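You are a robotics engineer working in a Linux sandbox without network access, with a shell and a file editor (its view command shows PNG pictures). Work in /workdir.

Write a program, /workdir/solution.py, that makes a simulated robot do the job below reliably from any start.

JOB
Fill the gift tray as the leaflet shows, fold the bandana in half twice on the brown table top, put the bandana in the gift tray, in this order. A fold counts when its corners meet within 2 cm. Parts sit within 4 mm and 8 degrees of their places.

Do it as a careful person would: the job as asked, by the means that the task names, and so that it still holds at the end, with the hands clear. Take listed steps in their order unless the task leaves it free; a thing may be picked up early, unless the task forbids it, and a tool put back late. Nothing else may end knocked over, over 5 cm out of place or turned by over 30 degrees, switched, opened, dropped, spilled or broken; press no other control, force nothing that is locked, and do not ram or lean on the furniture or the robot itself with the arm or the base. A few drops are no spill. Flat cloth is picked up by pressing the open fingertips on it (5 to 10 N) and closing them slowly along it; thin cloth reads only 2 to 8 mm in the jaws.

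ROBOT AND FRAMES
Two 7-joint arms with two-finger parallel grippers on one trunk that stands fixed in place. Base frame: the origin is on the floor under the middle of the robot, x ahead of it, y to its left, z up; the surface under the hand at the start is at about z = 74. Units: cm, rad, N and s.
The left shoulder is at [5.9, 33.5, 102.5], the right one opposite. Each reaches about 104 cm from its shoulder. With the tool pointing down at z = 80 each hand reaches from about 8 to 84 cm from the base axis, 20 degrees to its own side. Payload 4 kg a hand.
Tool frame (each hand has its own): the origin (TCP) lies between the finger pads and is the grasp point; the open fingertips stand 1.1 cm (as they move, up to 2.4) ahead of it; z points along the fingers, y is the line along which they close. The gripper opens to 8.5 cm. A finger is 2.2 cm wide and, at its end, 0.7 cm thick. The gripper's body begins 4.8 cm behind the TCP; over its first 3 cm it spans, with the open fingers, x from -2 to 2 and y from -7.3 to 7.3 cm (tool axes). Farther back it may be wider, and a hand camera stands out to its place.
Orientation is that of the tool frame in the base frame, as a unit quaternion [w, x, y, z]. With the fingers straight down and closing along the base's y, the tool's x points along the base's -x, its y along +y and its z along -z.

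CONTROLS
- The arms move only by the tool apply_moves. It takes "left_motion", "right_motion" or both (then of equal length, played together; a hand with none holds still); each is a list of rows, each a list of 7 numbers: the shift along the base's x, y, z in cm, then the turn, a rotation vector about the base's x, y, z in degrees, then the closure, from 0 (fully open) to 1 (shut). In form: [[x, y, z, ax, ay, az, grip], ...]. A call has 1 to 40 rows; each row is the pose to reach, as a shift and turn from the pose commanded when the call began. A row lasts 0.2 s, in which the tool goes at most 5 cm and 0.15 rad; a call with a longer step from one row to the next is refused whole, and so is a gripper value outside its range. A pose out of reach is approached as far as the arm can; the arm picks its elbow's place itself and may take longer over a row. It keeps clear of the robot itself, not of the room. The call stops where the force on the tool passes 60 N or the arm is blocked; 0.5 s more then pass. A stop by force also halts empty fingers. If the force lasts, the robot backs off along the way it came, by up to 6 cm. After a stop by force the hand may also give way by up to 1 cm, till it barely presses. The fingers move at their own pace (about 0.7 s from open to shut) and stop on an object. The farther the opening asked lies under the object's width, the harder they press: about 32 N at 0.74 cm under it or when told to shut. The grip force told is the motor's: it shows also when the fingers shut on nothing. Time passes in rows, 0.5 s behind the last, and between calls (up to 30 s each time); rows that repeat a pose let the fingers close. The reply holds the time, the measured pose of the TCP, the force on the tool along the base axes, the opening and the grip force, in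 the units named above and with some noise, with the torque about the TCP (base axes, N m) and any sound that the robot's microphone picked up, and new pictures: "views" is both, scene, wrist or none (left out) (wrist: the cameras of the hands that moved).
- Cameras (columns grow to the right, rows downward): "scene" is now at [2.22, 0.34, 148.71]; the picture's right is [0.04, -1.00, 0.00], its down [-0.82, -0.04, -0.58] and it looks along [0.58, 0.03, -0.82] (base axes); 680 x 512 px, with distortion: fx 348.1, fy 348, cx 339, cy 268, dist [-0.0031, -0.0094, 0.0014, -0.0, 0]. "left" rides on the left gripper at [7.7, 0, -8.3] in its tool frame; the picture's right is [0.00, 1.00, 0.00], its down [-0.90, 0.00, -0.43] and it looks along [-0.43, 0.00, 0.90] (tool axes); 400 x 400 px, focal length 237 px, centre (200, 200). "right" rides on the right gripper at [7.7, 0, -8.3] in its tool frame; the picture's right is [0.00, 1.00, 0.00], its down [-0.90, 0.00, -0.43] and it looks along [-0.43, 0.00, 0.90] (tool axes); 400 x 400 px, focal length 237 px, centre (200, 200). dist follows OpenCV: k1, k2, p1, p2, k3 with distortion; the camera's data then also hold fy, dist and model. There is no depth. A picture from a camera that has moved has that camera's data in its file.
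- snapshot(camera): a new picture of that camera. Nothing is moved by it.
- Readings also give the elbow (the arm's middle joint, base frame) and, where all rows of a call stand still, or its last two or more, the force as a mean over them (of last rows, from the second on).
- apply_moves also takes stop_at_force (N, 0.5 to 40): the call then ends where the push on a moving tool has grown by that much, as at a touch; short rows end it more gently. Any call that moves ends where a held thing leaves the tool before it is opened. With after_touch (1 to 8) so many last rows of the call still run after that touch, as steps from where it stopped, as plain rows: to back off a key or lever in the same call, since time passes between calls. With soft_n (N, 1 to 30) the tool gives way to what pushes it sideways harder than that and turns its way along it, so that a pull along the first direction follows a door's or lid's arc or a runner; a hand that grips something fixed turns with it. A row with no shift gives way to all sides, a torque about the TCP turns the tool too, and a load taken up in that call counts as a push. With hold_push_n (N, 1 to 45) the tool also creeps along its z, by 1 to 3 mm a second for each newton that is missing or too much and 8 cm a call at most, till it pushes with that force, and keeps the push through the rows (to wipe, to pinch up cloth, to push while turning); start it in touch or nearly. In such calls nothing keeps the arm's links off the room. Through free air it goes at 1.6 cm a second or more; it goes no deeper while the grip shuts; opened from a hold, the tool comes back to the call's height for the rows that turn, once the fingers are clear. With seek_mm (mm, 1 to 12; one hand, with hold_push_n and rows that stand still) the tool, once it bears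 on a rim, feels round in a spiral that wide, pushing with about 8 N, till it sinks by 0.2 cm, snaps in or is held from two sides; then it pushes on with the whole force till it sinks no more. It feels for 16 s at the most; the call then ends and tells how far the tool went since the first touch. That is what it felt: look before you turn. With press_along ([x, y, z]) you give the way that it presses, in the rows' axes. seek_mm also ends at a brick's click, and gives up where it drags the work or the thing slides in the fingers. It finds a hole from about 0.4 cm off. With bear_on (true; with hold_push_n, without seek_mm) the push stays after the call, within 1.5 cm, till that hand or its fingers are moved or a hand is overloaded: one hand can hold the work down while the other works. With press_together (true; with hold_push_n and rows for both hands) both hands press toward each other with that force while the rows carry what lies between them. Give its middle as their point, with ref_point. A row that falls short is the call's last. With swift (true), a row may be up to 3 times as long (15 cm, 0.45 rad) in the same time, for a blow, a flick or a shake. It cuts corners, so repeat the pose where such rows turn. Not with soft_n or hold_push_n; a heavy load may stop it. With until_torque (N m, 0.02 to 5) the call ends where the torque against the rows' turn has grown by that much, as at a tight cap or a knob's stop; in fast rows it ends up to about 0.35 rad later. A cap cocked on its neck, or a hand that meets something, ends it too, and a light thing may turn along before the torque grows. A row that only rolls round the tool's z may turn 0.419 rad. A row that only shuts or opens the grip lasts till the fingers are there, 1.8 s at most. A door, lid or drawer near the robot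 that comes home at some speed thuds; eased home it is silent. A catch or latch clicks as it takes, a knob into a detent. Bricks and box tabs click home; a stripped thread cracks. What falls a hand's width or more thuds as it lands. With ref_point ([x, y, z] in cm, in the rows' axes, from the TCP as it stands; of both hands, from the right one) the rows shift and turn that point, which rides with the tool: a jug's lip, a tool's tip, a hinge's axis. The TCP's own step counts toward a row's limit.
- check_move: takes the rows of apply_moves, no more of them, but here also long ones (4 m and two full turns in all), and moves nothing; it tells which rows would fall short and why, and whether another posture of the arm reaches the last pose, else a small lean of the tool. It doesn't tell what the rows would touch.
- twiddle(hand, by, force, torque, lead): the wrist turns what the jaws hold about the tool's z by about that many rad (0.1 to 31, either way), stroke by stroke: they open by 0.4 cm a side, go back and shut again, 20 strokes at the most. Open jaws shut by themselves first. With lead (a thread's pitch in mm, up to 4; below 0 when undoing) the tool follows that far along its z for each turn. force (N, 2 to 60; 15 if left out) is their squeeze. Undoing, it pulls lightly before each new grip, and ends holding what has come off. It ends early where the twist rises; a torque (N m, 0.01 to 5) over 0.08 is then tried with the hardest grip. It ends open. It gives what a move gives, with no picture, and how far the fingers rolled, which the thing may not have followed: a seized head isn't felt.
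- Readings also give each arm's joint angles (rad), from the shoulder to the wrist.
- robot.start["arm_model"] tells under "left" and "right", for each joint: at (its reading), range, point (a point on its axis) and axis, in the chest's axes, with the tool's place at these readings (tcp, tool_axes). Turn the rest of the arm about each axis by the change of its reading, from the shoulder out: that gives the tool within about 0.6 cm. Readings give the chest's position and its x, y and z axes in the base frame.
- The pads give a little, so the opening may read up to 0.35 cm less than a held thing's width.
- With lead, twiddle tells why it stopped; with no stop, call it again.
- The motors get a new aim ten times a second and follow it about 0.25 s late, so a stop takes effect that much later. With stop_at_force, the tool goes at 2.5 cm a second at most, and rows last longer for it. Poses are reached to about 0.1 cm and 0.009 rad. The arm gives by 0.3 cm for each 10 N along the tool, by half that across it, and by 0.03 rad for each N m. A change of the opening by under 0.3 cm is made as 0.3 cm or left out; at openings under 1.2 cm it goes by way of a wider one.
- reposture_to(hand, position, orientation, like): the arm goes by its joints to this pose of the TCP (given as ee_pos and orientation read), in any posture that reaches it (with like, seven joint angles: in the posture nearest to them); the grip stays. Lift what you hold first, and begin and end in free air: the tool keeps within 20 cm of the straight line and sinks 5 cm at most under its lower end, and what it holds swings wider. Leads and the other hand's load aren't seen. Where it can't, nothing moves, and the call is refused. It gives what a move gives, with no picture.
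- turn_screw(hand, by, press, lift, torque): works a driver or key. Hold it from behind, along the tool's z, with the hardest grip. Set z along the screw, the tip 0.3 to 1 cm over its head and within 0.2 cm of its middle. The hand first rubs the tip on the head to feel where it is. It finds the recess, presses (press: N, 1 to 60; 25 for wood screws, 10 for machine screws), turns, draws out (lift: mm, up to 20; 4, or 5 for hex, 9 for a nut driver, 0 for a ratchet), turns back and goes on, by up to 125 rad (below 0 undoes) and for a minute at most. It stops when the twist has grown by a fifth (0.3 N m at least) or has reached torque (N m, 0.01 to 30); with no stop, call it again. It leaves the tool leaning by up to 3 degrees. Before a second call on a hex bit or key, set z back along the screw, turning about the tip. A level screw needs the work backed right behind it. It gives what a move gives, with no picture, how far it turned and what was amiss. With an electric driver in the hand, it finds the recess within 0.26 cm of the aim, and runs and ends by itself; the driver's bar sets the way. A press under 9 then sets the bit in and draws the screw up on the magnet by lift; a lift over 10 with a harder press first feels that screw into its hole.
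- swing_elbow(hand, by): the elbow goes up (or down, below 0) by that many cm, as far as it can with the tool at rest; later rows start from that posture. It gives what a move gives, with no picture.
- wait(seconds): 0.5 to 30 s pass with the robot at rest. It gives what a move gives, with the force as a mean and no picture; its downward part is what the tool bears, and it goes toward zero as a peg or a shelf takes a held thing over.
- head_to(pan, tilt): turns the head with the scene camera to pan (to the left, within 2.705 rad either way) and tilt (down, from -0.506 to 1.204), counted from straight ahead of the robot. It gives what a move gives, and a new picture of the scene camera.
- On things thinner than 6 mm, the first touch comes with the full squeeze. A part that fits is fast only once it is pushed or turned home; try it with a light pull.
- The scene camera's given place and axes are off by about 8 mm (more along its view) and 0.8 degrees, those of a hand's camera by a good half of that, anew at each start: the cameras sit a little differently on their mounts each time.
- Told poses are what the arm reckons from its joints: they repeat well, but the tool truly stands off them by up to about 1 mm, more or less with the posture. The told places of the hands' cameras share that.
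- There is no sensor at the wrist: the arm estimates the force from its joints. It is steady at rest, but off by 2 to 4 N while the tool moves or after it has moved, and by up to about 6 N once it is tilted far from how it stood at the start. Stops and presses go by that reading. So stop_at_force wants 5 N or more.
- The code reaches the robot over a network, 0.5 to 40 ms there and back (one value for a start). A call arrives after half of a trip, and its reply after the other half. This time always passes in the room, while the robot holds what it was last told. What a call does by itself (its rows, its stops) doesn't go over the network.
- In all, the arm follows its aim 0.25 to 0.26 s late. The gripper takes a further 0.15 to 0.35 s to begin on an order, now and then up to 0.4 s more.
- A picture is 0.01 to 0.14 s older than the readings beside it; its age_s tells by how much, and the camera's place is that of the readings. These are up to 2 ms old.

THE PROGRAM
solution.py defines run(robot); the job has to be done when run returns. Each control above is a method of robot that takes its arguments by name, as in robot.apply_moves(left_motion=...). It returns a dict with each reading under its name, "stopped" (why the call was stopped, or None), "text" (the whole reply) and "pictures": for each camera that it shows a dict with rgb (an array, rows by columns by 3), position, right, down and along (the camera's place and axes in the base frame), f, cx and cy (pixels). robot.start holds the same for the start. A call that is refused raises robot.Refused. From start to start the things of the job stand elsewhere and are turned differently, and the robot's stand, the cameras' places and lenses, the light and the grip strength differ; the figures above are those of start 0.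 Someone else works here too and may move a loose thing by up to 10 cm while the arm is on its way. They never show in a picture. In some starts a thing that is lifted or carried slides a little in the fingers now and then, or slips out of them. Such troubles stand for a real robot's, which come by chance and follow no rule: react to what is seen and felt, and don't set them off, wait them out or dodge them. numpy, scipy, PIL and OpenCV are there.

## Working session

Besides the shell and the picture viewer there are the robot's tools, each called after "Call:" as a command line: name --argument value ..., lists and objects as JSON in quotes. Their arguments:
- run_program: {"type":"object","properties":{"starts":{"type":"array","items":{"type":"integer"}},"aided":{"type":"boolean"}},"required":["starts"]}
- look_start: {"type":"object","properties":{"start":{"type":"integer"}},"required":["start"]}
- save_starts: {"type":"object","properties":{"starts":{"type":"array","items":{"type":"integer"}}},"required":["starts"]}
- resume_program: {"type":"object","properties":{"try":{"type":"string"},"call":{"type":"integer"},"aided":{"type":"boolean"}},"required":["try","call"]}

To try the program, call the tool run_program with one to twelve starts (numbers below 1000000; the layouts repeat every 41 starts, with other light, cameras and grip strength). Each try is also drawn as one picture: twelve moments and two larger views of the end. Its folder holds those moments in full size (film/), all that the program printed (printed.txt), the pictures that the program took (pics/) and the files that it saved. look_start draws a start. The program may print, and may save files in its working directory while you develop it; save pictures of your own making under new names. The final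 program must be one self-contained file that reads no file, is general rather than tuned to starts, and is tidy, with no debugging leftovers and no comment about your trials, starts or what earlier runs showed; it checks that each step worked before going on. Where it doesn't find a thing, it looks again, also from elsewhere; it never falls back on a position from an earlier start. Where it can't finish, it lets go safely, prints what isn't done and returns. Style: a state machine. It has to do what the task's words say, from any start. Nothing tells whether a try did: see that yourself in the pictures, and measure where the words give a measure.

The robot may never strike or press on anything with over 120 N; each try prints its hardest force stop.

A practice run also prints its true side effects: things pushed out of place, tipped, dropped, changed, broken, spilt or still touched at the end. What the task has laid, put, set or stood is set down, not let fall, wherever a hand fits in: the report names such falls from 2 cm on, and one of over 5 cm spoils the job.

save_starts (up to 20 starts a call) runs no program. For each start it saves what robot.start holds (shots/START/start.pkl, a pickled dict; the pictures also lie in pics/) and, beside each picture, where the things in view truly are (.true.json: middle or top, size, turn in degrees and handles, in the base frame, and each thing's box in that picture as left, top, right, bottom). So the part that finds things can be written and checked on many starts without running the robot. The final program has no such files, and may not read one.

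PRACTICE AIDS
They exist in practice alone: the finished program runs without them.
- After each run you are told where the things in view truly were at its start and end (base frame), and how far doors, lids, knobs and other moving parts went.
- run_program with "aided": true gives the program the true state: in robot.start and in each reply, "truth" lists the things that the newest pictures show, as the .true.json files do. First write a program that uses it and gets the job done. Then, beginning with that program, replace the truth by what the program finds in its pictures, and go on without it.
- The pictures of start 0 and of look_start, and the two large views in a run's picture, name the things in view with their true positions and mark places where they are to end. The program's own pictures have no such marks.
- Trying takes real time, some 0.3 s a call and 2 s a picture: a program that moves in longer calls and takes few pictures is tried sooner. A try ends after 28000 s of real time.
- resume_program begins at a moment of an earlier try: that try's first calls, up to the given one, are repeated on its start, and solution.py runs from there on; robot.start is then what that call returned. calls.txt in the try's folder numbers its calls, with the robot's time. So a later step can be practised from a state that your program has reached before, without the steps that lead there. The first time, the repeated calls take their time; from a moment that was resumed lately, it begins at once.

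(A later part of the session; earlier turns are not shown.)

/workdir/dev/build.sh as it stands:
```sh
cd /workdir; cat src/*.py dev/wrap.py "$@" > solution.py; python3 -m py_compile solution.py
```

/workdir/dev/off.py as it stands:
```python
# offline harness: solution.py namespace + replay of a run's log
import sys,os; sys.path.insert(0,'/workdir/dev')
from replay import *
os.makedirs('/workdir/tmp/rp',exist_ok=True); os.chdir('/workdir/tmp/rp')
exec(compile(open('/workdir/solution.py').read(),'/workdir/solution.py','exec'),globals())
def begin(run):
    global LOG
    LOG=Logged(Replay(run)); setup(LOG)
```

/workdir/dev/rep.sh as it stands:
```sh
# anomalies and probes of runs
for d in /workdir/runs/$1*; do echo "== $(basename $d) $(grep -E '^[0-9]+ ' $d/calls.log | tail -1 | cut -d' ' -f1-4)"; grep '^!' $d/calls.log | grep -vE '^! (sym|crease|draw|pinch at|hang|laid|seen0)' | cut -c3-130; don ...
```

```bash
cd /workdir && (ls runs | grep -E '^(134|132)_' | xargs -P2 -I{} python3 tmp/v6.py {}:1:0:0 2>&1 | cut -c1-200)
```

```text
Traceback (most recent call last):
  File "/workdir/tmp/v6.py", line 18, in <module>
    bad=[n for n in PARTS if scene.things[n] not in scene.placed]+['%s %.2f'%(t.name,norm(p.p[:2]-T[t.name]['centre'][:2])) for t,p in scene.placed.items() if t.name!='leaflet' and norm(p.p[:2]-T[t.na
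                                                                                                                                                                                                  ~^^^^^
KeyError: 'insert'
Traceback (most recent call last):
  File "/workdir/tmp/v6.py", line 18, in <module>
    bad=[n for n in PARTS if scene.things[n] not in scene.placed]+['%s %.2f'%(t.name,norm(p.p[:2]-T[t.name]['centre'][:2])) for t,p in scene.placed.items() if t.name!='leaflet' and norm(p.p[:2]-T[t.na
                                                                                                                                                                                                  ~^^^^^
KeyError: 'insert'
Traceback (most recent call last):
  File "/workdir/tmp/v6.py", line 18, in <module>
    bad=[n for n in PARTS if scene.things[n] not in scene.placed]+['%s %.2f'%(t.name,norm(p.p[:2]-T[t.name]['centre'][:2])) for t,p in scene.placed.items() if t.name!='leaflet' and norm(p.p[:2]-T[t.na
                                                                                                                                                                                                  ~^^^^^
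KeyError: 'insert'
Traceback (most recent call last):
  File "/workdir/tmp/v6.py", line 18, in <module>
    bad=[n for n in PARTS if scene.things[n] not in scene.placed]+['%s %.2f'%(t.name,norm(p.p[:2]-T[t.name]['centre'][:2])) for t,p in scene.placed.items() if t.name!='leaflet' and norm(p.p[:2]-T[t.na
                                                                                                                                                                                                  ~^^^^^
KeyError: 'insert'
Traceback (most recent call last):
  File "/workdir/tmp/v6.py", line 18, in <module>
    bad=[n for n in PARTS if scene.things[n] not in scene.placed]+['%s %.2f'%(t.name,norm(p.p[:2]-T[t.name]['centre'][:2])) for t,p in scene.placed.items() if t.name!='leaflet' and norm(p.p[:2]-T[t.na
                                                                                                                                                                                                  ~^^^^^
KeyError: 'insert'
Traceback (most recent call last):
  File "/workdir/tmp/v6.py", line 18, in <module>
    bad=[n for n in PARTS if scene.things[n] not in scene.placed]+['%s %.2f'%(t.name,norm(p.p[:2]-T[t.name]['centre'][:2])) for t,p in scene.placed.items() if t.name!='leaflet' and norm(p.p[:2]-T[t.na
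                                                                                                                                                                                                  ~^^^^^
KeyError: 'insert'
Traceback (most recent call last):
  File "/workdir/tmp/v6.py", line 18, in <module>
    bad=[n for n in PARTS if scene.things[n] not in scene.placed]+['%s %.2f'%(t.name,norm(p.p[:2]-T[t.name]['centre'][:2])) for t,p in scene.placed.items() if t.name!='leaflet' and norm(p.p[:2]-T[t.na
                                                                                                                                                                                                  ~^^^^^
KeyError: 'insert'
Traceback (most recent call last):
  File "/workdir/tmp/v6.py", line 18, in <module>
    bad=[n for n in PARTS if scene.things[n] not in scene.placed]+['%s %.2f'%(t.name,norm(p.p[:2]-T[t.name]['centre'][:2])) for t,p in scene.placed.items() if t.name!='leaflet' and norm(p.p[:2]-T[t.na
                                                                                                                                                                                                  ~^^^^^
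KeyError: 'insert'
Traceback (most recent call last):
  File "/workdir/tmp/v6.py", line 18, in <module>
    bad=[n for n in PARTS if scene.things[n] not in scene.placed]+['%s %.2f'%(t.name,norm(p.p[:2]-T[t.name]['centre'][:2])) for t,p in scene.placed.items() if t.name!='leaflet' and norm(p.p[:2]-T[t.na
                                                                                                                                                                                                  ~^^^^^
KeyError: 'insert'
Traceback (most recent call last):
  File "/workdir/tmp/v6.py", line 18, in <module>
    bad=[n for n in PARTS if scene.things[n] not in scene.placed]+['%s %.2f'%(t.name,norm(p.p[:2]-T[t.name]['centre'][:2])) for t,p in scene.placed.items() if t.name!='leaflet' and norm(p.p[:2]-T[t.na
                                                                                                                                                                                                  ~^^^^^
KeyError: 'insert'
Traceback (most recent call last):
  File "/workdir/tmp/v6.py", line 18, in <module>
    bad=[n for n in PARTS if scene.things[n] not in scene.placed]+['%s %.2f'%(t.name,norm(p.p[:2]-T[t.name]['centre'][:2])) for t,p in scene.placed.items() if t.name!='leaflet' and norm(p.p[:2]-T[t.na
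                                                                                                                                                                                                  ~^^^^^
KeyError: 'insert'
Traceback (most recent call last):
  File "/workdir/tmp/v6.py", line 18, in <module>
    bad=[n for n in PARTS if scene.things[n] not in scene.placed]+['%s %.2f'%(t.name,norm(p.p[:2]-T[t.name]['centre'][:2])) for t,p in scene.placed.items() if t.name!='leaflet' and norm(p.p[:2]-T[t.na
                                                                                                                                                                                                  ~^^^^^
KeyError: 'insert'
134_start1000:1:0:0 [219. 192. 159.] [231. 197. 155.] [] ['ribs 0.06955267'] (np.True_, 1028, 41)
134_start1001:1:0:0 [214. 189. 154.] [205. 181. 144.] [] ['ribs 0.07320495'] (np.True_, 1032, 40)
134_start1002:1:0:0 [229. 198. 161.] [220. 202. 168.] [] ['ribs 16.352089'] (np.True_, 1036, 40)
134_start1003:1:0:0 [248. 241. 214.] [264. 243. 204.] [] ['ribs 0.09660564'] (np.True_, 1033, 40)
134_start1004:1:0:0 [304. 282. 237.] [263. 230. 185.] [] ['ribs 20.522333'] (np.True_, 1028, 41)
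134_start1005:1:0:0 [175. 165. 135.] [193. 175. 142.] [] ['ribs 19.979753'] (np.True_, 1034, 40)
134_start1006:1:0:0 [247. 237. 204.] [253. 229. 185.] [] ['ribs 17.489923'] (np.True_, 1027, 40)
134_start1007:1:0:0 [226. 210. 176.] [230. 209. 174.] [] ['ribs 15.860808'] (np.True_, 1042, 41)
134_start1008:1:0:0 [221. 204. 168.] [187. 165. 130.] [] ['ribs 8.793032'] (np.True_, 1042, 40)
134_start1009:1:0:0 [259. 239. 201.] [239. 217. 185.] [] ['ribs 9.105026'] (np.True_, 1022, 41)
134_start1010:1:0:0 [244. 226. 188.] [227. 203. 163.] [] ['ribs 0.07361289'] (np.True_, 1031, 41)
134_start256:1:0:0 [223. 192. 155.] [214. 165. 118.] [] ['ribs 0.10955716'] (np.True_, 1034, 41)
```

```bash
cd /workdir && sh dev/build.sh
```

```text
(no output)
```

Call:
run_program --starts '[297,263,267,275,279,287,288,289,290,291,292,293]'

```text
start 297: the program ran to its end; ended at 502 s after 258 calls; force stops 0; side effects: none; picture: runs/135_start297/film.png
truly, at the start (base frame, cm): gift tray middle [60.2, -48.2, 75.5], turned 161.0 degrees; divider bar middle [86.7, -22.6, 75.8], turned -109.0 degrees; velvet insert middle [69.5, -19.4, 77.3], turned -87.0 degrees; yellow miniature middle [58.5, -19.6, 76.5], turned -17.0 degrees; green miniature middle [54.6, 0.8, 76.5], turned 80.0 degrees; blue miniature middle [50.6, -10.2, 76.5], turned -160.0 degrees; pink miniature middle [68.7, -5.0, 76.5], turned -153.0 degrees; hand cream pot middle [49.4, -4.7, 75.6], turned 12.0 degrees; gold scarf ring middle [62.9, -1.9, 74.7], turned -7.0 degrees; silver scarf ring middle [50.3, -18.7, 74.7], turned -49.0 degrees; bandana middle [67.7, 30.0, 74.2], its own corners [[55.8, 49.5, 74.2], [47.8, 18.8, 74.1], [79.1, 9.7, 74.3], [87.9, 41.6, 74.1]], 94% lying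 open; brown table top top [80.5, -3.0, 74.0], turned -90.0 degrees; gift tray top [61.4, -44.6, 74.4], turned 161.0 degrees
truly, at the end (base frame, cm): gift tray middle [60.4, -48.9, 75.5], turned 162.0 degrees; divider bar middle [58.3, -55.4, 76.2], turned -18.0 degrees; velvet insert middle [56.7, -59.1, 77.7], turned 161.0 degrees; yellow miniature middle [64.5, -61.8, 79.1], turned -19.0 degrees; green miniature middle [61.6, -60.7, 79.1], turned -18.0 degrees; blue miniature middle [58.7, -59.7, 79.1], turned 161.0 degrees; pink miniature middle [55.6, -58.8, 79.1], turned 161.0 degrees; hand cream pot middle [52.3, -57.6, 78.2], turned 17.0 degrees; gold scarf ring middle [48.8, -56.4, 78.9], turned -8.0 degrees; silver scarf ring middle [48.8, -56.4, 80.4], turned -40.0 degrees; bandana middle [62.1, -45.2, 74.8], its own corners [[72.1, -40.1, 74.7], [72.2, -40.3, 74.7], [72.4, -40.2, 74.5], [72.3, -40.2, 75.0]], 25% lying open; brown table top top [80.5, -3.0, 74.0], turned -90.0 degrees; gift tray top [61.6, -45.3, 74.4], turned 162.0 degrees
ok

start 263: the program ran to its end; ended at 524 s after 267 calls; force stops 0; side effects: none; picture: runs/135_start263/film.png
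truly, at the start (base frame, cm): gift tray middle [71.4, -57.4, 75.5], turned -89.0 degrees; divider bar middle [76.0, -24.7, 75.8], turned -90.0 degrees; velvet insert middle [69.7, -24.6, 77.3], turned -84.0 degrees; yellow miniature middle [85.3, -30.4, 76.5], turned -98.0 degrees; green miniature middle [58.8, -25.0, 76.5], turned 34.0 degrees; blue miniature middle [60.2, -35.0, 76.5], turned 168.0 degrees; pink miniature middle [56.1, -32.0, 76.5], turned -107.0 degrees; hand cream pot middle [71.4, -38.6, 75.6], turned -8.0 degrees; gold scarf ring middle [55.6, -11.0, 74.7], turned -148.0 degrees; silver scarf ring middle [78.3, -10.1, 74.7], turned 68.0 degrees; bandana middle [62.7, 13.2, 74.2], its own corners [[44.3, 26.8, 74.2], [48.5, -4.7, 74.1], [80.9, -1.3, 74.3], [77.1, 31.5, 74.1]], 94% lying open; brown table top top [80.5, -18.0, 74.0], turned -90.0 degrees; gift tray top [67.6, -57.4, 74.4], turned -89.0 degrees
truly, at the end (base frame, cm): gift tray middle [71.4, -57.3, 75.5], turned -89.0 degrees; divider bar middle [78.2, -57.3, 76.2], turned -89.0 degrees; velvet insert middle [82.2, -57.3, 77.7], turned -89.0 degrees; yellow miniature middle [82.1, -49.0, 79.1], turned -89.0 degrees; green miniature middle [82.2, -52.2, 79.1], turned -89.0 degrees; blue miniature middle [82.2, -55.2, 79.1], turned 91.0 degrees; pink miniature middle [82.3, -58.4, 79.1], turned -89.0 degrees; hand cream pot middle [82.3, -61.9, 78.2], turned -12.0 degrees; gold scarf ring middle [82.3, -65.7, 78.9], turned -172.0 degrees; silver scarf ring middle [82.3, -65.6, 80.4], turned 83.0 degrees; bandana middle [68.0, -57.4, 74.8], its own corners [[75.7, -49.2, 74.7], [76.0, -49.4, 74.6], [76.1, -49.5, 74.5], [75.8, -49.4, 75.0]], 25% lying open; brown table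 top top [80.5, -18.0, 74.0], turned -90.0 degrees; gift tray top [67.6, -57.4, 74.4], turned -89.0 degrees
ok

start 267: the program ran to its end; ended at 476 s after 254 calls; force stops 0; side effects: none; picture: runs/135_start267/film.png
truly, at the start (base frame, cm): gift tray middle [61.3, -56.4, 75.5], turned -19.0 degrees; divider bar middle [60.6, -5.7, 75.8], turned -4.0 degrees; velvet insert middle [65.2, -22.5, 77.3], turned 76.0 degrees; yellow miniature middle [77.8, -21.6, 76.5], turned 79.0 degrees; green miniature middle [56.2, -17.1, 76.5], turned 89.0 degrees; blue miniature middle [55.1, -10.2, 76.5], turned 134.0 degrees; pink miniature middle [60.5, -36.6, 76.5], turned 151.0 degrees; hand cream pot middle [42.3, -25.4, 75.6], turned 55.0 degrees; gold scarf ring middle [51.0, -19.7, 74.7], turned 124.0 degrees; silver scarf ring middle [51.7, -24.7, 74.7], turned 171.0 degrees; bandana middle [60.0, 14.0, 74.2], its own corners [[42.5, 28.7, 74.2], [44.8, -3.0, 74.1], [77.3, -1.6, 74.3], [75.4, 31.4, 74.1]], 94% lying open; brown table top top [75.5, -13.0, 74.0], turned -90.0 degrees; gift tray top [60.0, -60.0, 74.4], turned -19.0 degrees
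truly, at the end (base frame, cm): gift tray middle [61.7, -55.9, 75.5], turned -20.0 degrees; divider bar middle [64.0, -49.6, 76.2], turned -20.0 degrees; velvet insert middle [65.2, -45.5, 77.7], turned -20.0 degrees; yellow miniature middle [57.5, -42.8, 79.1], turned -19.0 degrees; green miniature middle [60.4, -43.9, 79.1], turned -20.0 degrees; blue miniature middle [63.4, -44.9, 79.1], turned 160.0 degrees; pink miniature middle [66.3, -46.0, 79.1], turned 160.0 degrees; hand cream pot middle [69.7, -47.1, 78.2], turned 64.0 degrees; gold scarf ring middle [73.0, -48.4, 78.9], turned 125.0 degrees; silver scarf ring middle [73.0, -48.3, 80.4], turned 176.0 degrees; bandana middle [60.4, -59.1, 74.8], its own corners [[55.5, -49.0, 74.8], [55.7, -48.8, 74.7], [55.7, -48.6, 74.5], [55.6, -48.8, 75.0]], 25% lying open; brown table top top [75.5, -13.0, 74.0], turned -90.0 degrees; gift tray top [60.4, -59.5, 74.4], turned -20.0 degrees
ok

start 275: the program ran to its end; ended at 520 s after 280 calls; force stops 0; side effects: none; picture: runs/135_start275/film.png
truly, at the start (base frame, cm): gift tray middle [70.0, -55.9, 75.5], turned -68.0 degrees; divider bar middle [79.0, -20.7, 75.8], turned 92.0 degrees; velvet insert middle [70.5, -27.6, 77.3], turned -83.0 degrees; yellow miniature middle [64.1, -10.6, 76.5], turned 28.0 degrees; green miniature middle [61.9, -33.3, 76.5], turned -38.0 degrees; blue miniature middle [63.0, -3.8, 76.5], turned 171.0 degrees; pink miniature middle [73.9, -11.7, 76.5], turned 152.0 degrees; hand cream pot middle [84.0, -13.9, 75.6], turned -80.0 degrees; gold scarf ring middle [57.2, -13.3, 74.7], turned -30.0 degrees; silver scarf ring middle [47.5, -26.1, 74.7], turned -57.0 degrees; bandana middle [63.8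, 17.8, 74.2], its own corners [[44.3, 29.7, 74.2], [51.2, -1.2, 74.1], [83.2, 4.9, 74.3], [76.5, 37.3, 74.1]], 94% lying open; brown table top top [80.5, -13.0, 74.0], turned -90.0 degrees; gift tray top [66.5, -57.3, 74.4], turned -68.0 degrees
truly, at the end (base frame, cm): gift tray middle [69.9, -56.1, 75.5], turned -68.0 degrees; divider bar middle [76.2, -53.6, 76.2], turned 112.0 degrees; velvet insert middle [80.0, -52.1, 77.7], turned -68.0 degrees; yellow miniature middle [76.9, -44.5, 79.1], turned -68.0 degrees; green miniature middle [78.1, -47.4, 79.1], turned -67.0 degrees; blue miniature middle [79.3, -50.3, 79.1], turned 112.0 degrees; pink miniature middle [80.4, -53.1, 79.1], turned 113.0 degrees; hand cream pot middle [81.8, -56.5, 78.2], turned -92.0 degrees; gold scarf ring middle [83.2, -59.9, 78.9], turned -50.0 degrees; silver scarf ring middle [83.1, -59.9, 80.4], turned -64.0 degrees; bandana middle [66.5, -57.5, 74.8], its own corners [[70.3, -47.0, 74.7], [70.7, -47.0, 74.6], [70.9, -47.1, 74.5], [70.5, -47.0, 75.0]], 25% lying open; brown table top top [80.5, -13.0, 74.0], turned -90.0 degrees; gift tray top [66.4, -57.5, 74.4], turned -68.0 degrees
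ok

start 279: the program ran to its end; ended at 479 s after 242 calls; force stops 0; side effects: none; picture: runs/135_start279/film.png
truly, at the start (base frame, cm): gift tray middle [65.5, -53.4, 75.5], turned 138.0 degrees; divider bar middle [69.1, -18.9, 75.8], turned -93.0 degrees; velvet insert middle [60.2, -22.5, 77.3], turned -72.0 degrees; yellow miniature middle [79.8, -15.2, 76.5], turned 34.0 degrees; green miniature middle [45.0, -18.5, 76.5], turned -170.0 degrees; blue miniature middle [50.2, -22.3, 76.5], turned 74.0 degrees; pink miniature middle [50.3, -4.9, 76.5], turned -163.0 degrees; hand cream pot middle [60.1, -2.4, 75.6], turned 165.0 degrees; gold scarf ring middle [43.8, -11.1, 74.7], turned 106.0 degrees; silver scarf ring middle [50.3, -15.7, 74.7], turned -138.0 degrees; bandana middle [56.9, 22.4, 74.2], its own corners [[39.1, 36.7, 74.2], [42.0, 5.1, 74.1], [74.5, 7.2, 74.3], [72.0, 40.1, 74.1]], 93% lying open; brown table top top [75.5, -8.0, 74.0], turned -90.0 degrees; gift tray top [68.1, -50.6, 74.4], turned 138.0 degrees
truly, at the end (base frame, cm): gift tray middle [65.5, -54.2, 75.5], turned 137.0 degrees; divider bar middle [60.9, -59.2, 76.2], turned 137.0 degrees; velvet insert middle [58.0, -62.2, 77.7], turned 138.0 degrees; yellow miniature middle [64.0, -67.7, 79.1], turned -42.0 degrees; green miniature middle [61.8, -65.6, 79.1], turned 138.0 degrees; blue miniature middle [59.5, -63.5, 79.1], turned -42.0 degrees; pink miniature middle [57.2, -61.5, 79.1], turned 138.0 degrees; hand cream pot middle [54.5, -59.0, 78.2], turned 156.0 degrees; gold scarf ring middle [51.8, -56.5, 78.9], turned 114.0 degrees; silver scarf ring middle [51.8, -56.6, 80.4], turned -126.0 degrees; bandana middle [68.2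, -51.4, 74.8], its own corners [[68.2, -40.0, 74.8], [68.1, -40.2, 74.7], [68.1, -40.1, 74.5], [68.4, -40.0, 75.0]], 26% lying open; brown table top top [75.5, -8.0, 74.0], turned -90.0 degrees; gift tray top [68.1, -51.4, 74.4], turned 137.0 degrees
ok

start 287: the program ran to its end; ended at 506 s after 257 calls; force stops 0; side effects: none; picture: runs/135_start287/film.png
truly, at the start (base frame, cm): gift tray middle [55.1, -31.2, 75.5], turned 78.0 degrees; divider bar middle [66.0, -1.5, 75.8], turned -90.0 degrees; velvet insert middle [52.6, -9.9, 77.3], turned -174.0 degrees; yellow miniature middle [70.9, -9.4, 76.5], turned -170.0 degrees; green miniature middle [49.9, -1.0, 76.5], turned 21.0 degrees; blue miniature middle [43.3, -1.9, 76.5], turned 80.0 degrees; pink miniature middle [62.0, 2.0, 76.5], turned 62.0 degrees; hand cream pot middle [51.4, 8.2, 75.6], turned 172.0 degrees; gold scarf ring middle [35.7, -11.8, 74.7], turned -62.0 degrees; silver scarf ring middle [42.2, 9.1, 74.7], turned 12.0 degrees; bandana middle [56.4, 32.9, 74.2], its own corners [[38.9, 47.7, 74.2], [41.2, 16.0, 74.1], [73.7, 17.4, 74.3], [71.9, 50.4, 74.1]], 94% lying open; brown table top top [70.5, 2.0, 74.0], turned -90.0 degrees; gift tray top [58.9, -32.0, 74.4], turned 78.0 degrees
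truly, at the end (base frame, cm): gift tray middle [54.5, -31.5, 75.5], turned 78.0 degrees; divider bar middle [47.9, -30.1, 76.2], turned -102.0 degrees; velvet insert middle [43.8, -29.2, 77.7], turned 78.0 degrees; yellow miniature middle [42.0, -37.2, 79.1], turned -102.0 degrees; green miniature middle [42.7, -34.2, 79.1], turned 78.0 degrees; blue miniature middle [43.3, -31.1, 79.1], turned 78.0 degrees; pink miniature middle [44.0, -28.1, 79.1], turned 78.0 degrees; hand cream pot middle [44.8, -24.6, 78.2], turned 166.0 degrees; gold scarf ring middle [45.5, -21.0, 78.9], turned -55.0 degrees; silver scarf ring middle [45.5, -20.9, 80.4], turned 3.0 degrees; bandana middle [58.6, -32.5, 74.8], its own corners [[68.9, -27.7, 74.5], [67.3, -24.7, 74.5], [68.4, -27.3, 74.5], [69.1, -27.8, 74.7]], 27% lying open; brown table top top [70.5, 2.0, 74.0], turned -90.0 degrees; gift tray top [58.2, -32.3, 74.4], turned 78.0 degrees
ok

start 288: the program ran to its end; ended at 493 s after 270 calls; force stops 0; side effects: none; picture: runs/135_start288/film.png
truly, at the start (base frame, cm): gift tray middle [57.3, -46.0, 75.5], turned 7.0 degrees; divider bar middle [75.4, -11.4, 75.8], turned 138.0 degrees; velvet insert middle [58.5, -18.8, 77.3], turned -88.0 degrees; yellow miniature middle [72.9, -23.9, 76.5], turned 59.0 degrees; green miniature middle [47.9, -17.9, 76.5], turned -78.0 degrees; blue miniature middle [48.7, -13.5, 76.5], turned 12.0 degrees; pink miniature middle [44.1, 0.3, 76.5], turned 64.0 degrees; hand cream pot middle [38.7, -20.5, 75.6], turned -6.0 degrees; gold scarf ring middle [37.2, -8.1, 74.7], turned -85.0 degrees; silver scarf ring middle [45.9, -23.4, 74.7], turned 53.0 degrees; bandana middle [56.5, 23.1, 74.2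], its own corners [[38.4, 37.1, 74.2], [42.0, 5.5, 74.1], [74.4, 8.2, 74.3], [71.2, 41.1, 74.1]], 94% lying open; brown table top top [70.5, -8.0, 74.0], turned -90.0 degrees; gift tray top [57.7, -49.8, 74.4], turned 7.0 degrees; leaflet middle [86.6, -43.8, 87.3], turned -91.0 degrees
truly, at the end (base frame, cm): gift tray middle [57.2, -45.6, 75.5], turned 8.0 degrees; divider bar middle [56.2, -38.9, 76.2], turned 9.0 degrees; velvet insert middle [55.3, -34.8, 77.7], turned 8.0 degrees; yellow miniature middle [47.2, -36.0, 79.1], turned 8.0 degrees; green miniature middle [50.2, -35.5, 79.1], turned -172.0 degrees; blue miniature middle [53.3, -35.1, 79.1], turned 8.0 degrees; pink miniature middle [56.3, -34.6, 79.1], turned 8.0 degrees; hand cream pot middle [60.0, -34.2, 78.2], turned -10.0 degrees; silver scarf ring middle [63.5, -33.7, 80.4], turned 66.0 degrees; bandana middle [57.7, -49.4, 74.8], its own corners [[66.8, -56.0, 74.8], [66.7, -56.1, 74.7], [66.8, -56.3, 74.5], [66.8, -56.3, 75.0]], 25% lying open; brown table top top [70.5, -8.0, 74.0], turned -90.0 degrees; gift tray top [57.7, -49.4, 74.4], turned 8.0 degrees
ok

start 289: the program ran to its end; ended at 525 s after 268 calls; force stops 0; side effects: none; picture: runs/135_start289/film.png
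truly, at the start (base frame, cm): gift tray middle [57.9, -38.5, 75.5], turned 36.0 degrees; divider bar middle [71.0, -6.2, 75.8], turned -79.0 degrees; velvet insert middle [60.9, -7.8, 77.3], turned 102.0 degrees; yellow miniature middle [45.5, -16.4, 76.5], turned -23.0 degrees; green miniature middle [59.6, 6.5, 76.5], turned -171.0 degrees; blue miniature middle [46.6, -8.0, 76.5], turned 9.0 degrees; pink miniature middle [78.3, -12.3, 76.5], turned -88.0 degrees; hand cream pot middle [45.3, -1.7, 75.6], turned 156.0 degrees; gold scarf ring middle [52.1, 4.0, 74.7], turned -161.0 degrees; silver scarf ring middle [52.9, -16.5, 74.7], turned 4.0 degrees; bandana middle [62.0, 34.3, 74.2], its own corners [[40.8, 42.9, 74.2], [52.7, 13.5, 74.1], [83.2, 24.7, 74.3], [71.4, 55.6, 74.1]], 94% lying open; brown table top top [75.5, 2.0, 74.0], turned -90.0 degrees; gift tray top [60.2, -41.6, 74.4], turned 36.0 degrees
truly, at the end (base frame, cm): gift tray middle [58.0, -38.0, 75.5], turned 36.0 degrees; divider bar middle [54.0, -32.5, 76.2], turned 36.0 degrees; velvet insert middle [51.6, -29.2, 77.7], turned 36.0 degrees; yellow miniature middle [44.9, -34.0, 79.1], turned 36.0 degrees; green miniature middle [47.4, -32.2, 79.1], turned -144.0 degrees; blue miniature middle [49.8, -30.3, 79.1], turned 36.0 degrees; pink miniature middle [52.5, -28.5, 79.1], turned -144.0 degrees; hand cream pot middle [55.3, -26.4, 78.2], turned 153.0 degrees; gold scarf ring middle [58.3, -24.3, 78.9], turned -158.0 degrees; silver scarf ring middle [58.3, -24.3, 80.4], turned 7.0 degrees; bandana middle [60.2, -41.3, 74.8], its own corners [[71.4, -42.6, 74.8], [71.3, -42.7, 74.6], [71.5, -43.0, 74.5], [71.4, -42.8, 75.0]], 26% lying open; brown table top top [75.5,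 2.0, 74.0], turned -90.0 degrees; gift tray top [60.2, -41.1, 74.4], turned 36.0 degrees
ok

start 290: the program ran to its end; ended at 488 s after 247 calls; force stops 0; side effects: none; picture: runs/135_start290/film.png
truly, at the start (base frame, cm): gift tray middle [53.8, -55.0, 75.5], turned 113.0 degrees; divider bar middle [66.0, -17.8, 75.8], turned -89.0 degrees; velvet insert middle [73.2, -14.7, 77.3], turned 86.0 degrees; yellow miniature middle [43.3, -34.6, 76.5], turned -137.0 degrees; green miniature middle [50.1, -20.1, 76.5], turned -103.0 degrees; blue miniature middle [50.8, -27.3, 76.5], turned -113.0 degrees; pink miniature middle [54.1, -16.8, 76.5], turned 137.0 degrees; hand cream pot middle [56.7, -23.3, 75.6], turned 67.0 degrees; gold scarf ring middle [56.0, -31.5, 74.7], turned -102.0 degrees; silver scarf ring middle [60.9, -17.7, 74.7], turned 17.0 degrees; bandana middle [53.4, 17.0, 74.2], its own corners [[33.7, 28.6, 74.2], [41.2, -2.3, 74.1], [73.1, 4.5, 74.3], [65.8, 36.7, 74.1]], 94% lying open; brown table top top [70.5, -13.0, 74.0], turned -90.0 degrees; gift tray top [57.3, -53.5, 74.4], turned 113.0 degrees
truly, at the end (base frame, cm): gift tray middle [53.6, -55.6, 75.5], turned 112.0 degrees; divider bar middle [47.2, -58.2, 76.2], turned -68.0 degrees; velvet insert middle [43.4, -59.8, 77.7], turned 112.0 degrees; yellow miniature middle [46.4, -67.4, 79.1], turned 112.0 degrees; green miniature middle [45.3, -64.5, 79.1], turned 112.0 degrees; blue miniature middle [44.1, -61.6, 79.1], turned 113.0 degrees; pink miniature middle [42.9, -58.7, 79.1], turned 112.0 degrees; hand cream pot middle [41.5, -55.4, 78.2], turned 62.0 degrees; gold scarf ring middle [40.2, -52.0, 78.9], turned -109.0 degrees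; silver scarf ring middle [40.2, -52.0, 80.4], turned 26.0 degrees; bandana middle [57.2, -54.0, 74.8], its own corners [[61.6, -43.6, 74.8], [61.7, -43.7, 74.7], [61.8, -43.6, 74.5], [61.7, -43.6, 75.0]], 25% lying open; brown table top top [70.5, -13.0, 74.0], turned -90.0 degrees; gift tray top [57.1, -54.2, 74.4], turned 112.0 degrees
ok

start 291: the program ran to its end; ended at 499 s after 260 calls; force stops 0; side effects: none; picture: runs/135_start291/film.png
truly, at the start (base frame, cm): gift tray middle [54.1, -40.3, 75.5], turned -77.0 degrees; divider bar middle [67.7, -5.9, 75.8], turned -126.0 degrees; velvet insert middle [55.6, -8.3, 77.3], turned -95.0 degrees; yellow miniature middle [46.8, -5.8, 76.5], turned -23.0 degrees; green miniature middle [47.2, 5.7, 76.5], turned 117.0 degrees; blue miniature middle [38.1, -6.5, 76.5], turned -92.0 degrees; pink miniature middle [32.9, -8.4, 76.5], turned 49.0 degrees; hand cream pot middle [31.9, -25.4, 75.6], turned 174.0 degrees; gold scarf ring middle [40.0, -19.1, 74.7], turned -101.0 degrees; silver scarf ring middle [40.2, -11.8, 74.7], turned -144.0 degrees; bandana middle [53.0, 27.7, 74.2], its own corners [[35.7, 42.7, 74.2], [37.5, 10.9, 74.1], [70.1, 11.9, 74.3], [68.7, 44.9, 74.1]], 94% lying open; brown table top top [65.5, -3.0, 74.0], turned -90.0 degrees; gift tray top [50.4, -41.1, 74.4], turned -77.0 degrees
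truly, at the end (base frame, cm): gift tray middle [55.6, -38.3, 75.5], turned -75.0 degrees; divider bar middle [62.2, -36.5, 76.2], turned 106.0 degrees; velvet insert middle [66.2, -35.4, 77.7], turned -75.0 degrees; yellow miniature middle [64.0, -27.5, 79.1], turned -74.0 degrees; green miniature middle [64.8, -30.5, 79.1], turned 105.0 degrees; blue miniature middle [65.6, -33.5, 79.1], turned 105.0 degrees; pink miniature middle [66.4, -36.5, 79.1], turned -75.0 degrees; hand cream pot middle [67.4, -40.0, 78.2], turned 161.0 degrees; gold scarf ring middle [68.4, -43.5, 78.9], turned -103.0 degrees; silver scarf ring middle [68.4, -43.5, 80.4], turned -156.0 degrees; bandana middle [51.7, -39.1, 74.8], its own corners [[56.2, -29.2, 74.8], [57.5, -29.1, 74.6], [57.6, -29.1, 74.5], [56.6, -29.0, 75.0]], 26% lying open; brown table top top [65.5, -3.0, 74.0], turned -90.0 degrees; gift tray top [51.9, -39.3, 74.4], turned -75.0 degrees
ok

start 292: the program ran to its end; ended at 509 s after 260 calls; force stops 0; side effects: none; picture: runs/135_start292/film.png
truly, at the start (base frame, cm): gift tray middle [58.4, -39.1, 75.5], turned -174.0 degrees; divider bar middle [72.2, -6.1, 75.8], turned 94.0 degrees; velvet insert middle [62.7, -9.6, 77.3], turned -110.0 degrees; yellow miniature middle [49.6, -3.8, 76.5], turned -157.0 degrees; green miniature middle [42.8, -9.0, 76.5], turned -34.0 degrees; blue miniature middle [49.3, -8.0, 76.5], turned 122.0 degrees; pink miniature middle [79.5, -13.6, 76.5], turned -80.0 degrees; hand cream pot middle [52.3, 9.6, 75.6], turned -51.0 degrees; gold scarf ring middle [53.2, -18.2, 74.7], turned 36.0 degrees; silver scarf ring middle [42.7, -2.4, 74.7], turned -154.0 degrees; bandana middle [62.9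, 31.9, 74.2], its own corners [[47.2, 48.5, 74.2], [45.8, 16.8, 74.1], [78.3, 14.4, 74.3], [80.2, 47.4, 74.1]], 95% lying open; brown table top top [75.5, 2.0, 74.0], turned -90.0 degrees; gift tray top [58.0, -35.3, 74.4], turned -174.0 degrees
truly, at the end (base frame, cm): gift tray middle [58.9, -39.7, 75.5], turned -175.0 degrees; divider bar middle [59.5, -46.5, 76.2], turned -175.0 degrees; velvet insert middle [59.7, -50.6, 77.7], turned -175.0 degrees; yellow miniature middle [67.8, -49.8, 79.1], turned -175.0 degrees; green miniature middle [64.7, -50.2, 79.1], turned 5.0 degrees; blue miniature middle [61.6, -50.4, 79.1], turned -175.0 degrees; pink miniature middle [58.5, -50.7, 79.1], turned -175.0 degrees; hand cream pot middle [55.0, -51.1, 78.2], turned -49.0 degrees; gold scarf ring middle [51.3, -51.4, 78.9], turned 32.0 degrees; silver scarf ring middle [51.3, -51.4, 80.4], turned -152.0 degrees; bandana middle [58.8, -35.8, 74.8], its own corners [[66.2, -27.4, 74.7], [66.4, -27.5, 74.7], [66.4, -27.3, 74.5], [66.4, -27.4, 75.0]], 25% lying open; brown table top top [75.5, 2.0, 74.0], turned -90.0 degrees; gift tray top [58.6, -35.9, 74.4], turned -175.0 degrees
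ok

start 293: the program ran to its end; ended at 484 s after 257 calls; force stops 0; side effects: none; picture: runs/135_start293/film.png
truly, at the start (base frame, cm): gift tray middle [46.6, -37.0, 75.5], turned -1.0 degrees; divider bar middle [63.5, -8.4, 75.8], turned -95.0 degrees; velvet insert middle [74.1, -13.0, 77.3], turned 92.0 degrees; yellow miniature middle [48.3, -6.3, 76.5], turned -13.0 degrees; green miniature middle [37.8, 6.6, 76.5], turned -37.0 degrees; blue miniature middle [56.2, -19.3, 76.5], turned 51.0 degrees; pink miniature middle [56.2, -8.5, 76.5], turned 29.0 degrees; hand cream pot middle [58.0, 2.3, 75.6], turned -145.0 degrees; gold scarf ring middle [66.6, -24.9, 74.7], turned 102.0 degrees; silver scarf ring middle [48.9, -13.6, 74.7], turned 138.0 degrees; bandana middle [55.3, 28.9, 74.2], its own corners [[36.1, 41.3, 74.2], [42.3, 10.2, 74.1], [74.4, 15.6, 74.3], [68.5, 48.1, 74.1]], 94% lying open; brown table top top [70.5, -3.0, 74.0], turned -90.0 degrees; gift tray top [46.6, -40.8, 74.4], turned -1.0 degrees; leaflet middle [90.9, -26.3, 87.3], turned -96.0 degrees
truly, at the end (base frame, cm): gift tray middle [46.9, -36.5, 75.5], turned 0.0 degrees; divider bar middle [46.9, -29.7, 76.2], turned -180.0 degrees; velvet insert middle [46.8, -25.6, 77.7], turned 0.0 degrees; yellow miniature middle [38.5, -25.6, 79.1], turned 0.0 degrees; green miniature middle [41.7, -25.6, 79.1], turned 0.0 degrees; blue miniature middle [44.8, -25.6, 79.1], turned 0.0 degrees; pink miniature middle [47.9, -25.6, 79.1], turned 0.0 degrees; hand cream pot middle [51.5, -25.5, 78.2], turned -139.0 degrees; gold scarf ring middle [55.1, -25.5, 78.9], turned 90.0 degrees; silver scarf ring middle [55.1, -25.4, 80.4], turned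 140.0 degrees; bandana middle [47.0, -40.5, 74.8], its own corners [[55.0, -48.6, 74.8], [54.8, -48.6, 74.7], [54.9, -48.7, 74.5], [54.9, -48.7, 75.0]], 25% lying open; brown table top top [70.5, -3.0, 74.0], turned -90.0 degrees; gift tray top [47.0, -40.3, 74.4], turned 0.0 degrees
ok
```

```bash
cd /workdir; sh dev/rep.sh 135; grep -n -E 'STATE|!' runs/135_start287/printed.txt | tail -22; ls runs/135_start287 runs/135_start287/film; ls runs/135_start287/pics | tail -30
```

```text
== 135_start263 267 repos t523.9 r1633
slid [ 71.48 -57.5 ] -89 [ 55.72 -54.72] -89 [0.16 0.  ]
set down yellow [ 58. -17.  74.] 0.06
slid in hand green [0.01 0.01 0.45] 0.92
slid [ 53.92 -56.53] -89 [ 71.48 -57.5 ] -89 [0.16 0.  ]
== 135_start267 254 repos t475.9 r1517
slid [ 61.79 -55.84] -19 [ 61.79 -55.84] -64 [ 0.21 -0.53]
slid [ 61.65 -55.47] -63 [ 61.79 -55.84] -19 [0.09 0.07]
== 135_start275 280 repos t520.3 r1807
slid [ 69.92 -56.05] -68 [ 54.92 -56.05] -68 [ 0. -0.]
cannot leave pot
set down pot [ 58. -20.  74.] 0.12
slid [ 55.38 -56.29] -68 [ 55.38 -56.29] -83 [-0.11 -0.01]
slid [ 55.47 -56.34] -82 [ 69.92 -56.05] -68 [-0.44  0.16]
== 135_start279 242 repos t478.8 r1681
slid in hand insert [ 0.24  0.05 -0.01] 0.75
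slid in hand blue [0.22 0.07 0.  ] 0.91
slid in hand pink [-0.   -0.04  1.34] 0.8
rim pink 0 1.03
slid in hand pink [0.03 0.02 0.49] 1.0
== 135_start287 257 repos t506.1 r1669
undo [0.81, 0.36]
untidy [16.7  16.95 17.83 19.58]
== 135_start288 270 repos t492.8 r1677
seat_part silver ring the right hand was stopped: stopped in row 5 (right hand): the held thing left the tool; t
slid [ 57.53 -45.39] 7 [ 53.53 -45.39] 67 [-0.07  0.25]
slid [ 53.66 -45.33] 67 [ 57.53 -45.39] 7 [0.11 0.01]
== 135_start289 268 repos t524.8 r1684
set down pink [52. -5. 74.] 0.07
slid [ 57.93 -37.99] 36 [ 57.93 -37.99] 81 [ 0. -0.]
slid [ 58.   -37.89] 80 [ 57.93 -37.99] 36 [ 0.1  -0.05]
== 135_start290 247 repos t487.6 r1653
== 135_start291 260 repos t498.8 r1531
seat_part divider the tray is not where it was
set down divider [31. 13. 74.] 1.11
slid in hand insert [0.01 0.   0.55] 0.8
== 135_start292 260 repos t509.2 r1780
set down yellow [46.  4. 74.] 0.03
set down pink [ 55. -11.  74.] 0.04
== 135_start293 257 repos t484.1 r1537
slid in hand green [ 0.22  0.03 -0.  ] 0.88
slid [ 47.21 -36.47] 0 [ 47.21 -36.47] 75 [0.03 0.23]
slid [ 47.73 -36.39] 74 [ 47.21 -36.47] 0 [0.   0.11]
== 135_start297 258 repos t502.5 r1603
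set down insert [ 61. -26.  74.] 0.0
runs/135_start287:
calls.log
calls.txt
film
film.png
log.pkl
pics
printed.txt
solution.py
states.pkl

runs/135_start287/film:
00_0s.png
01_16s.png
02_34s.png
03_73s.png
04_112s.png
05_140s.png
06_168s.png
07_210s.png
08_261s.png
09_341s.png
10_412s.png
11_506s.png
212_right.json
212_right.png
214_right.json
214_right.png
220_right.json
220_right.png
223_right.json
223_right.png
227_left.json
227_left.png
228_right.json
228_right.png
238_right.json
238_right.png
242_right.json
242_right.png
253_right.json
253_right.png
258_right.json
258_right.png
273_right.json
273_right.png
275_right.json
275_right.png
278_right.json
278_right.png
288_right.json
288_right.png
294_right.json
294_right.png
```

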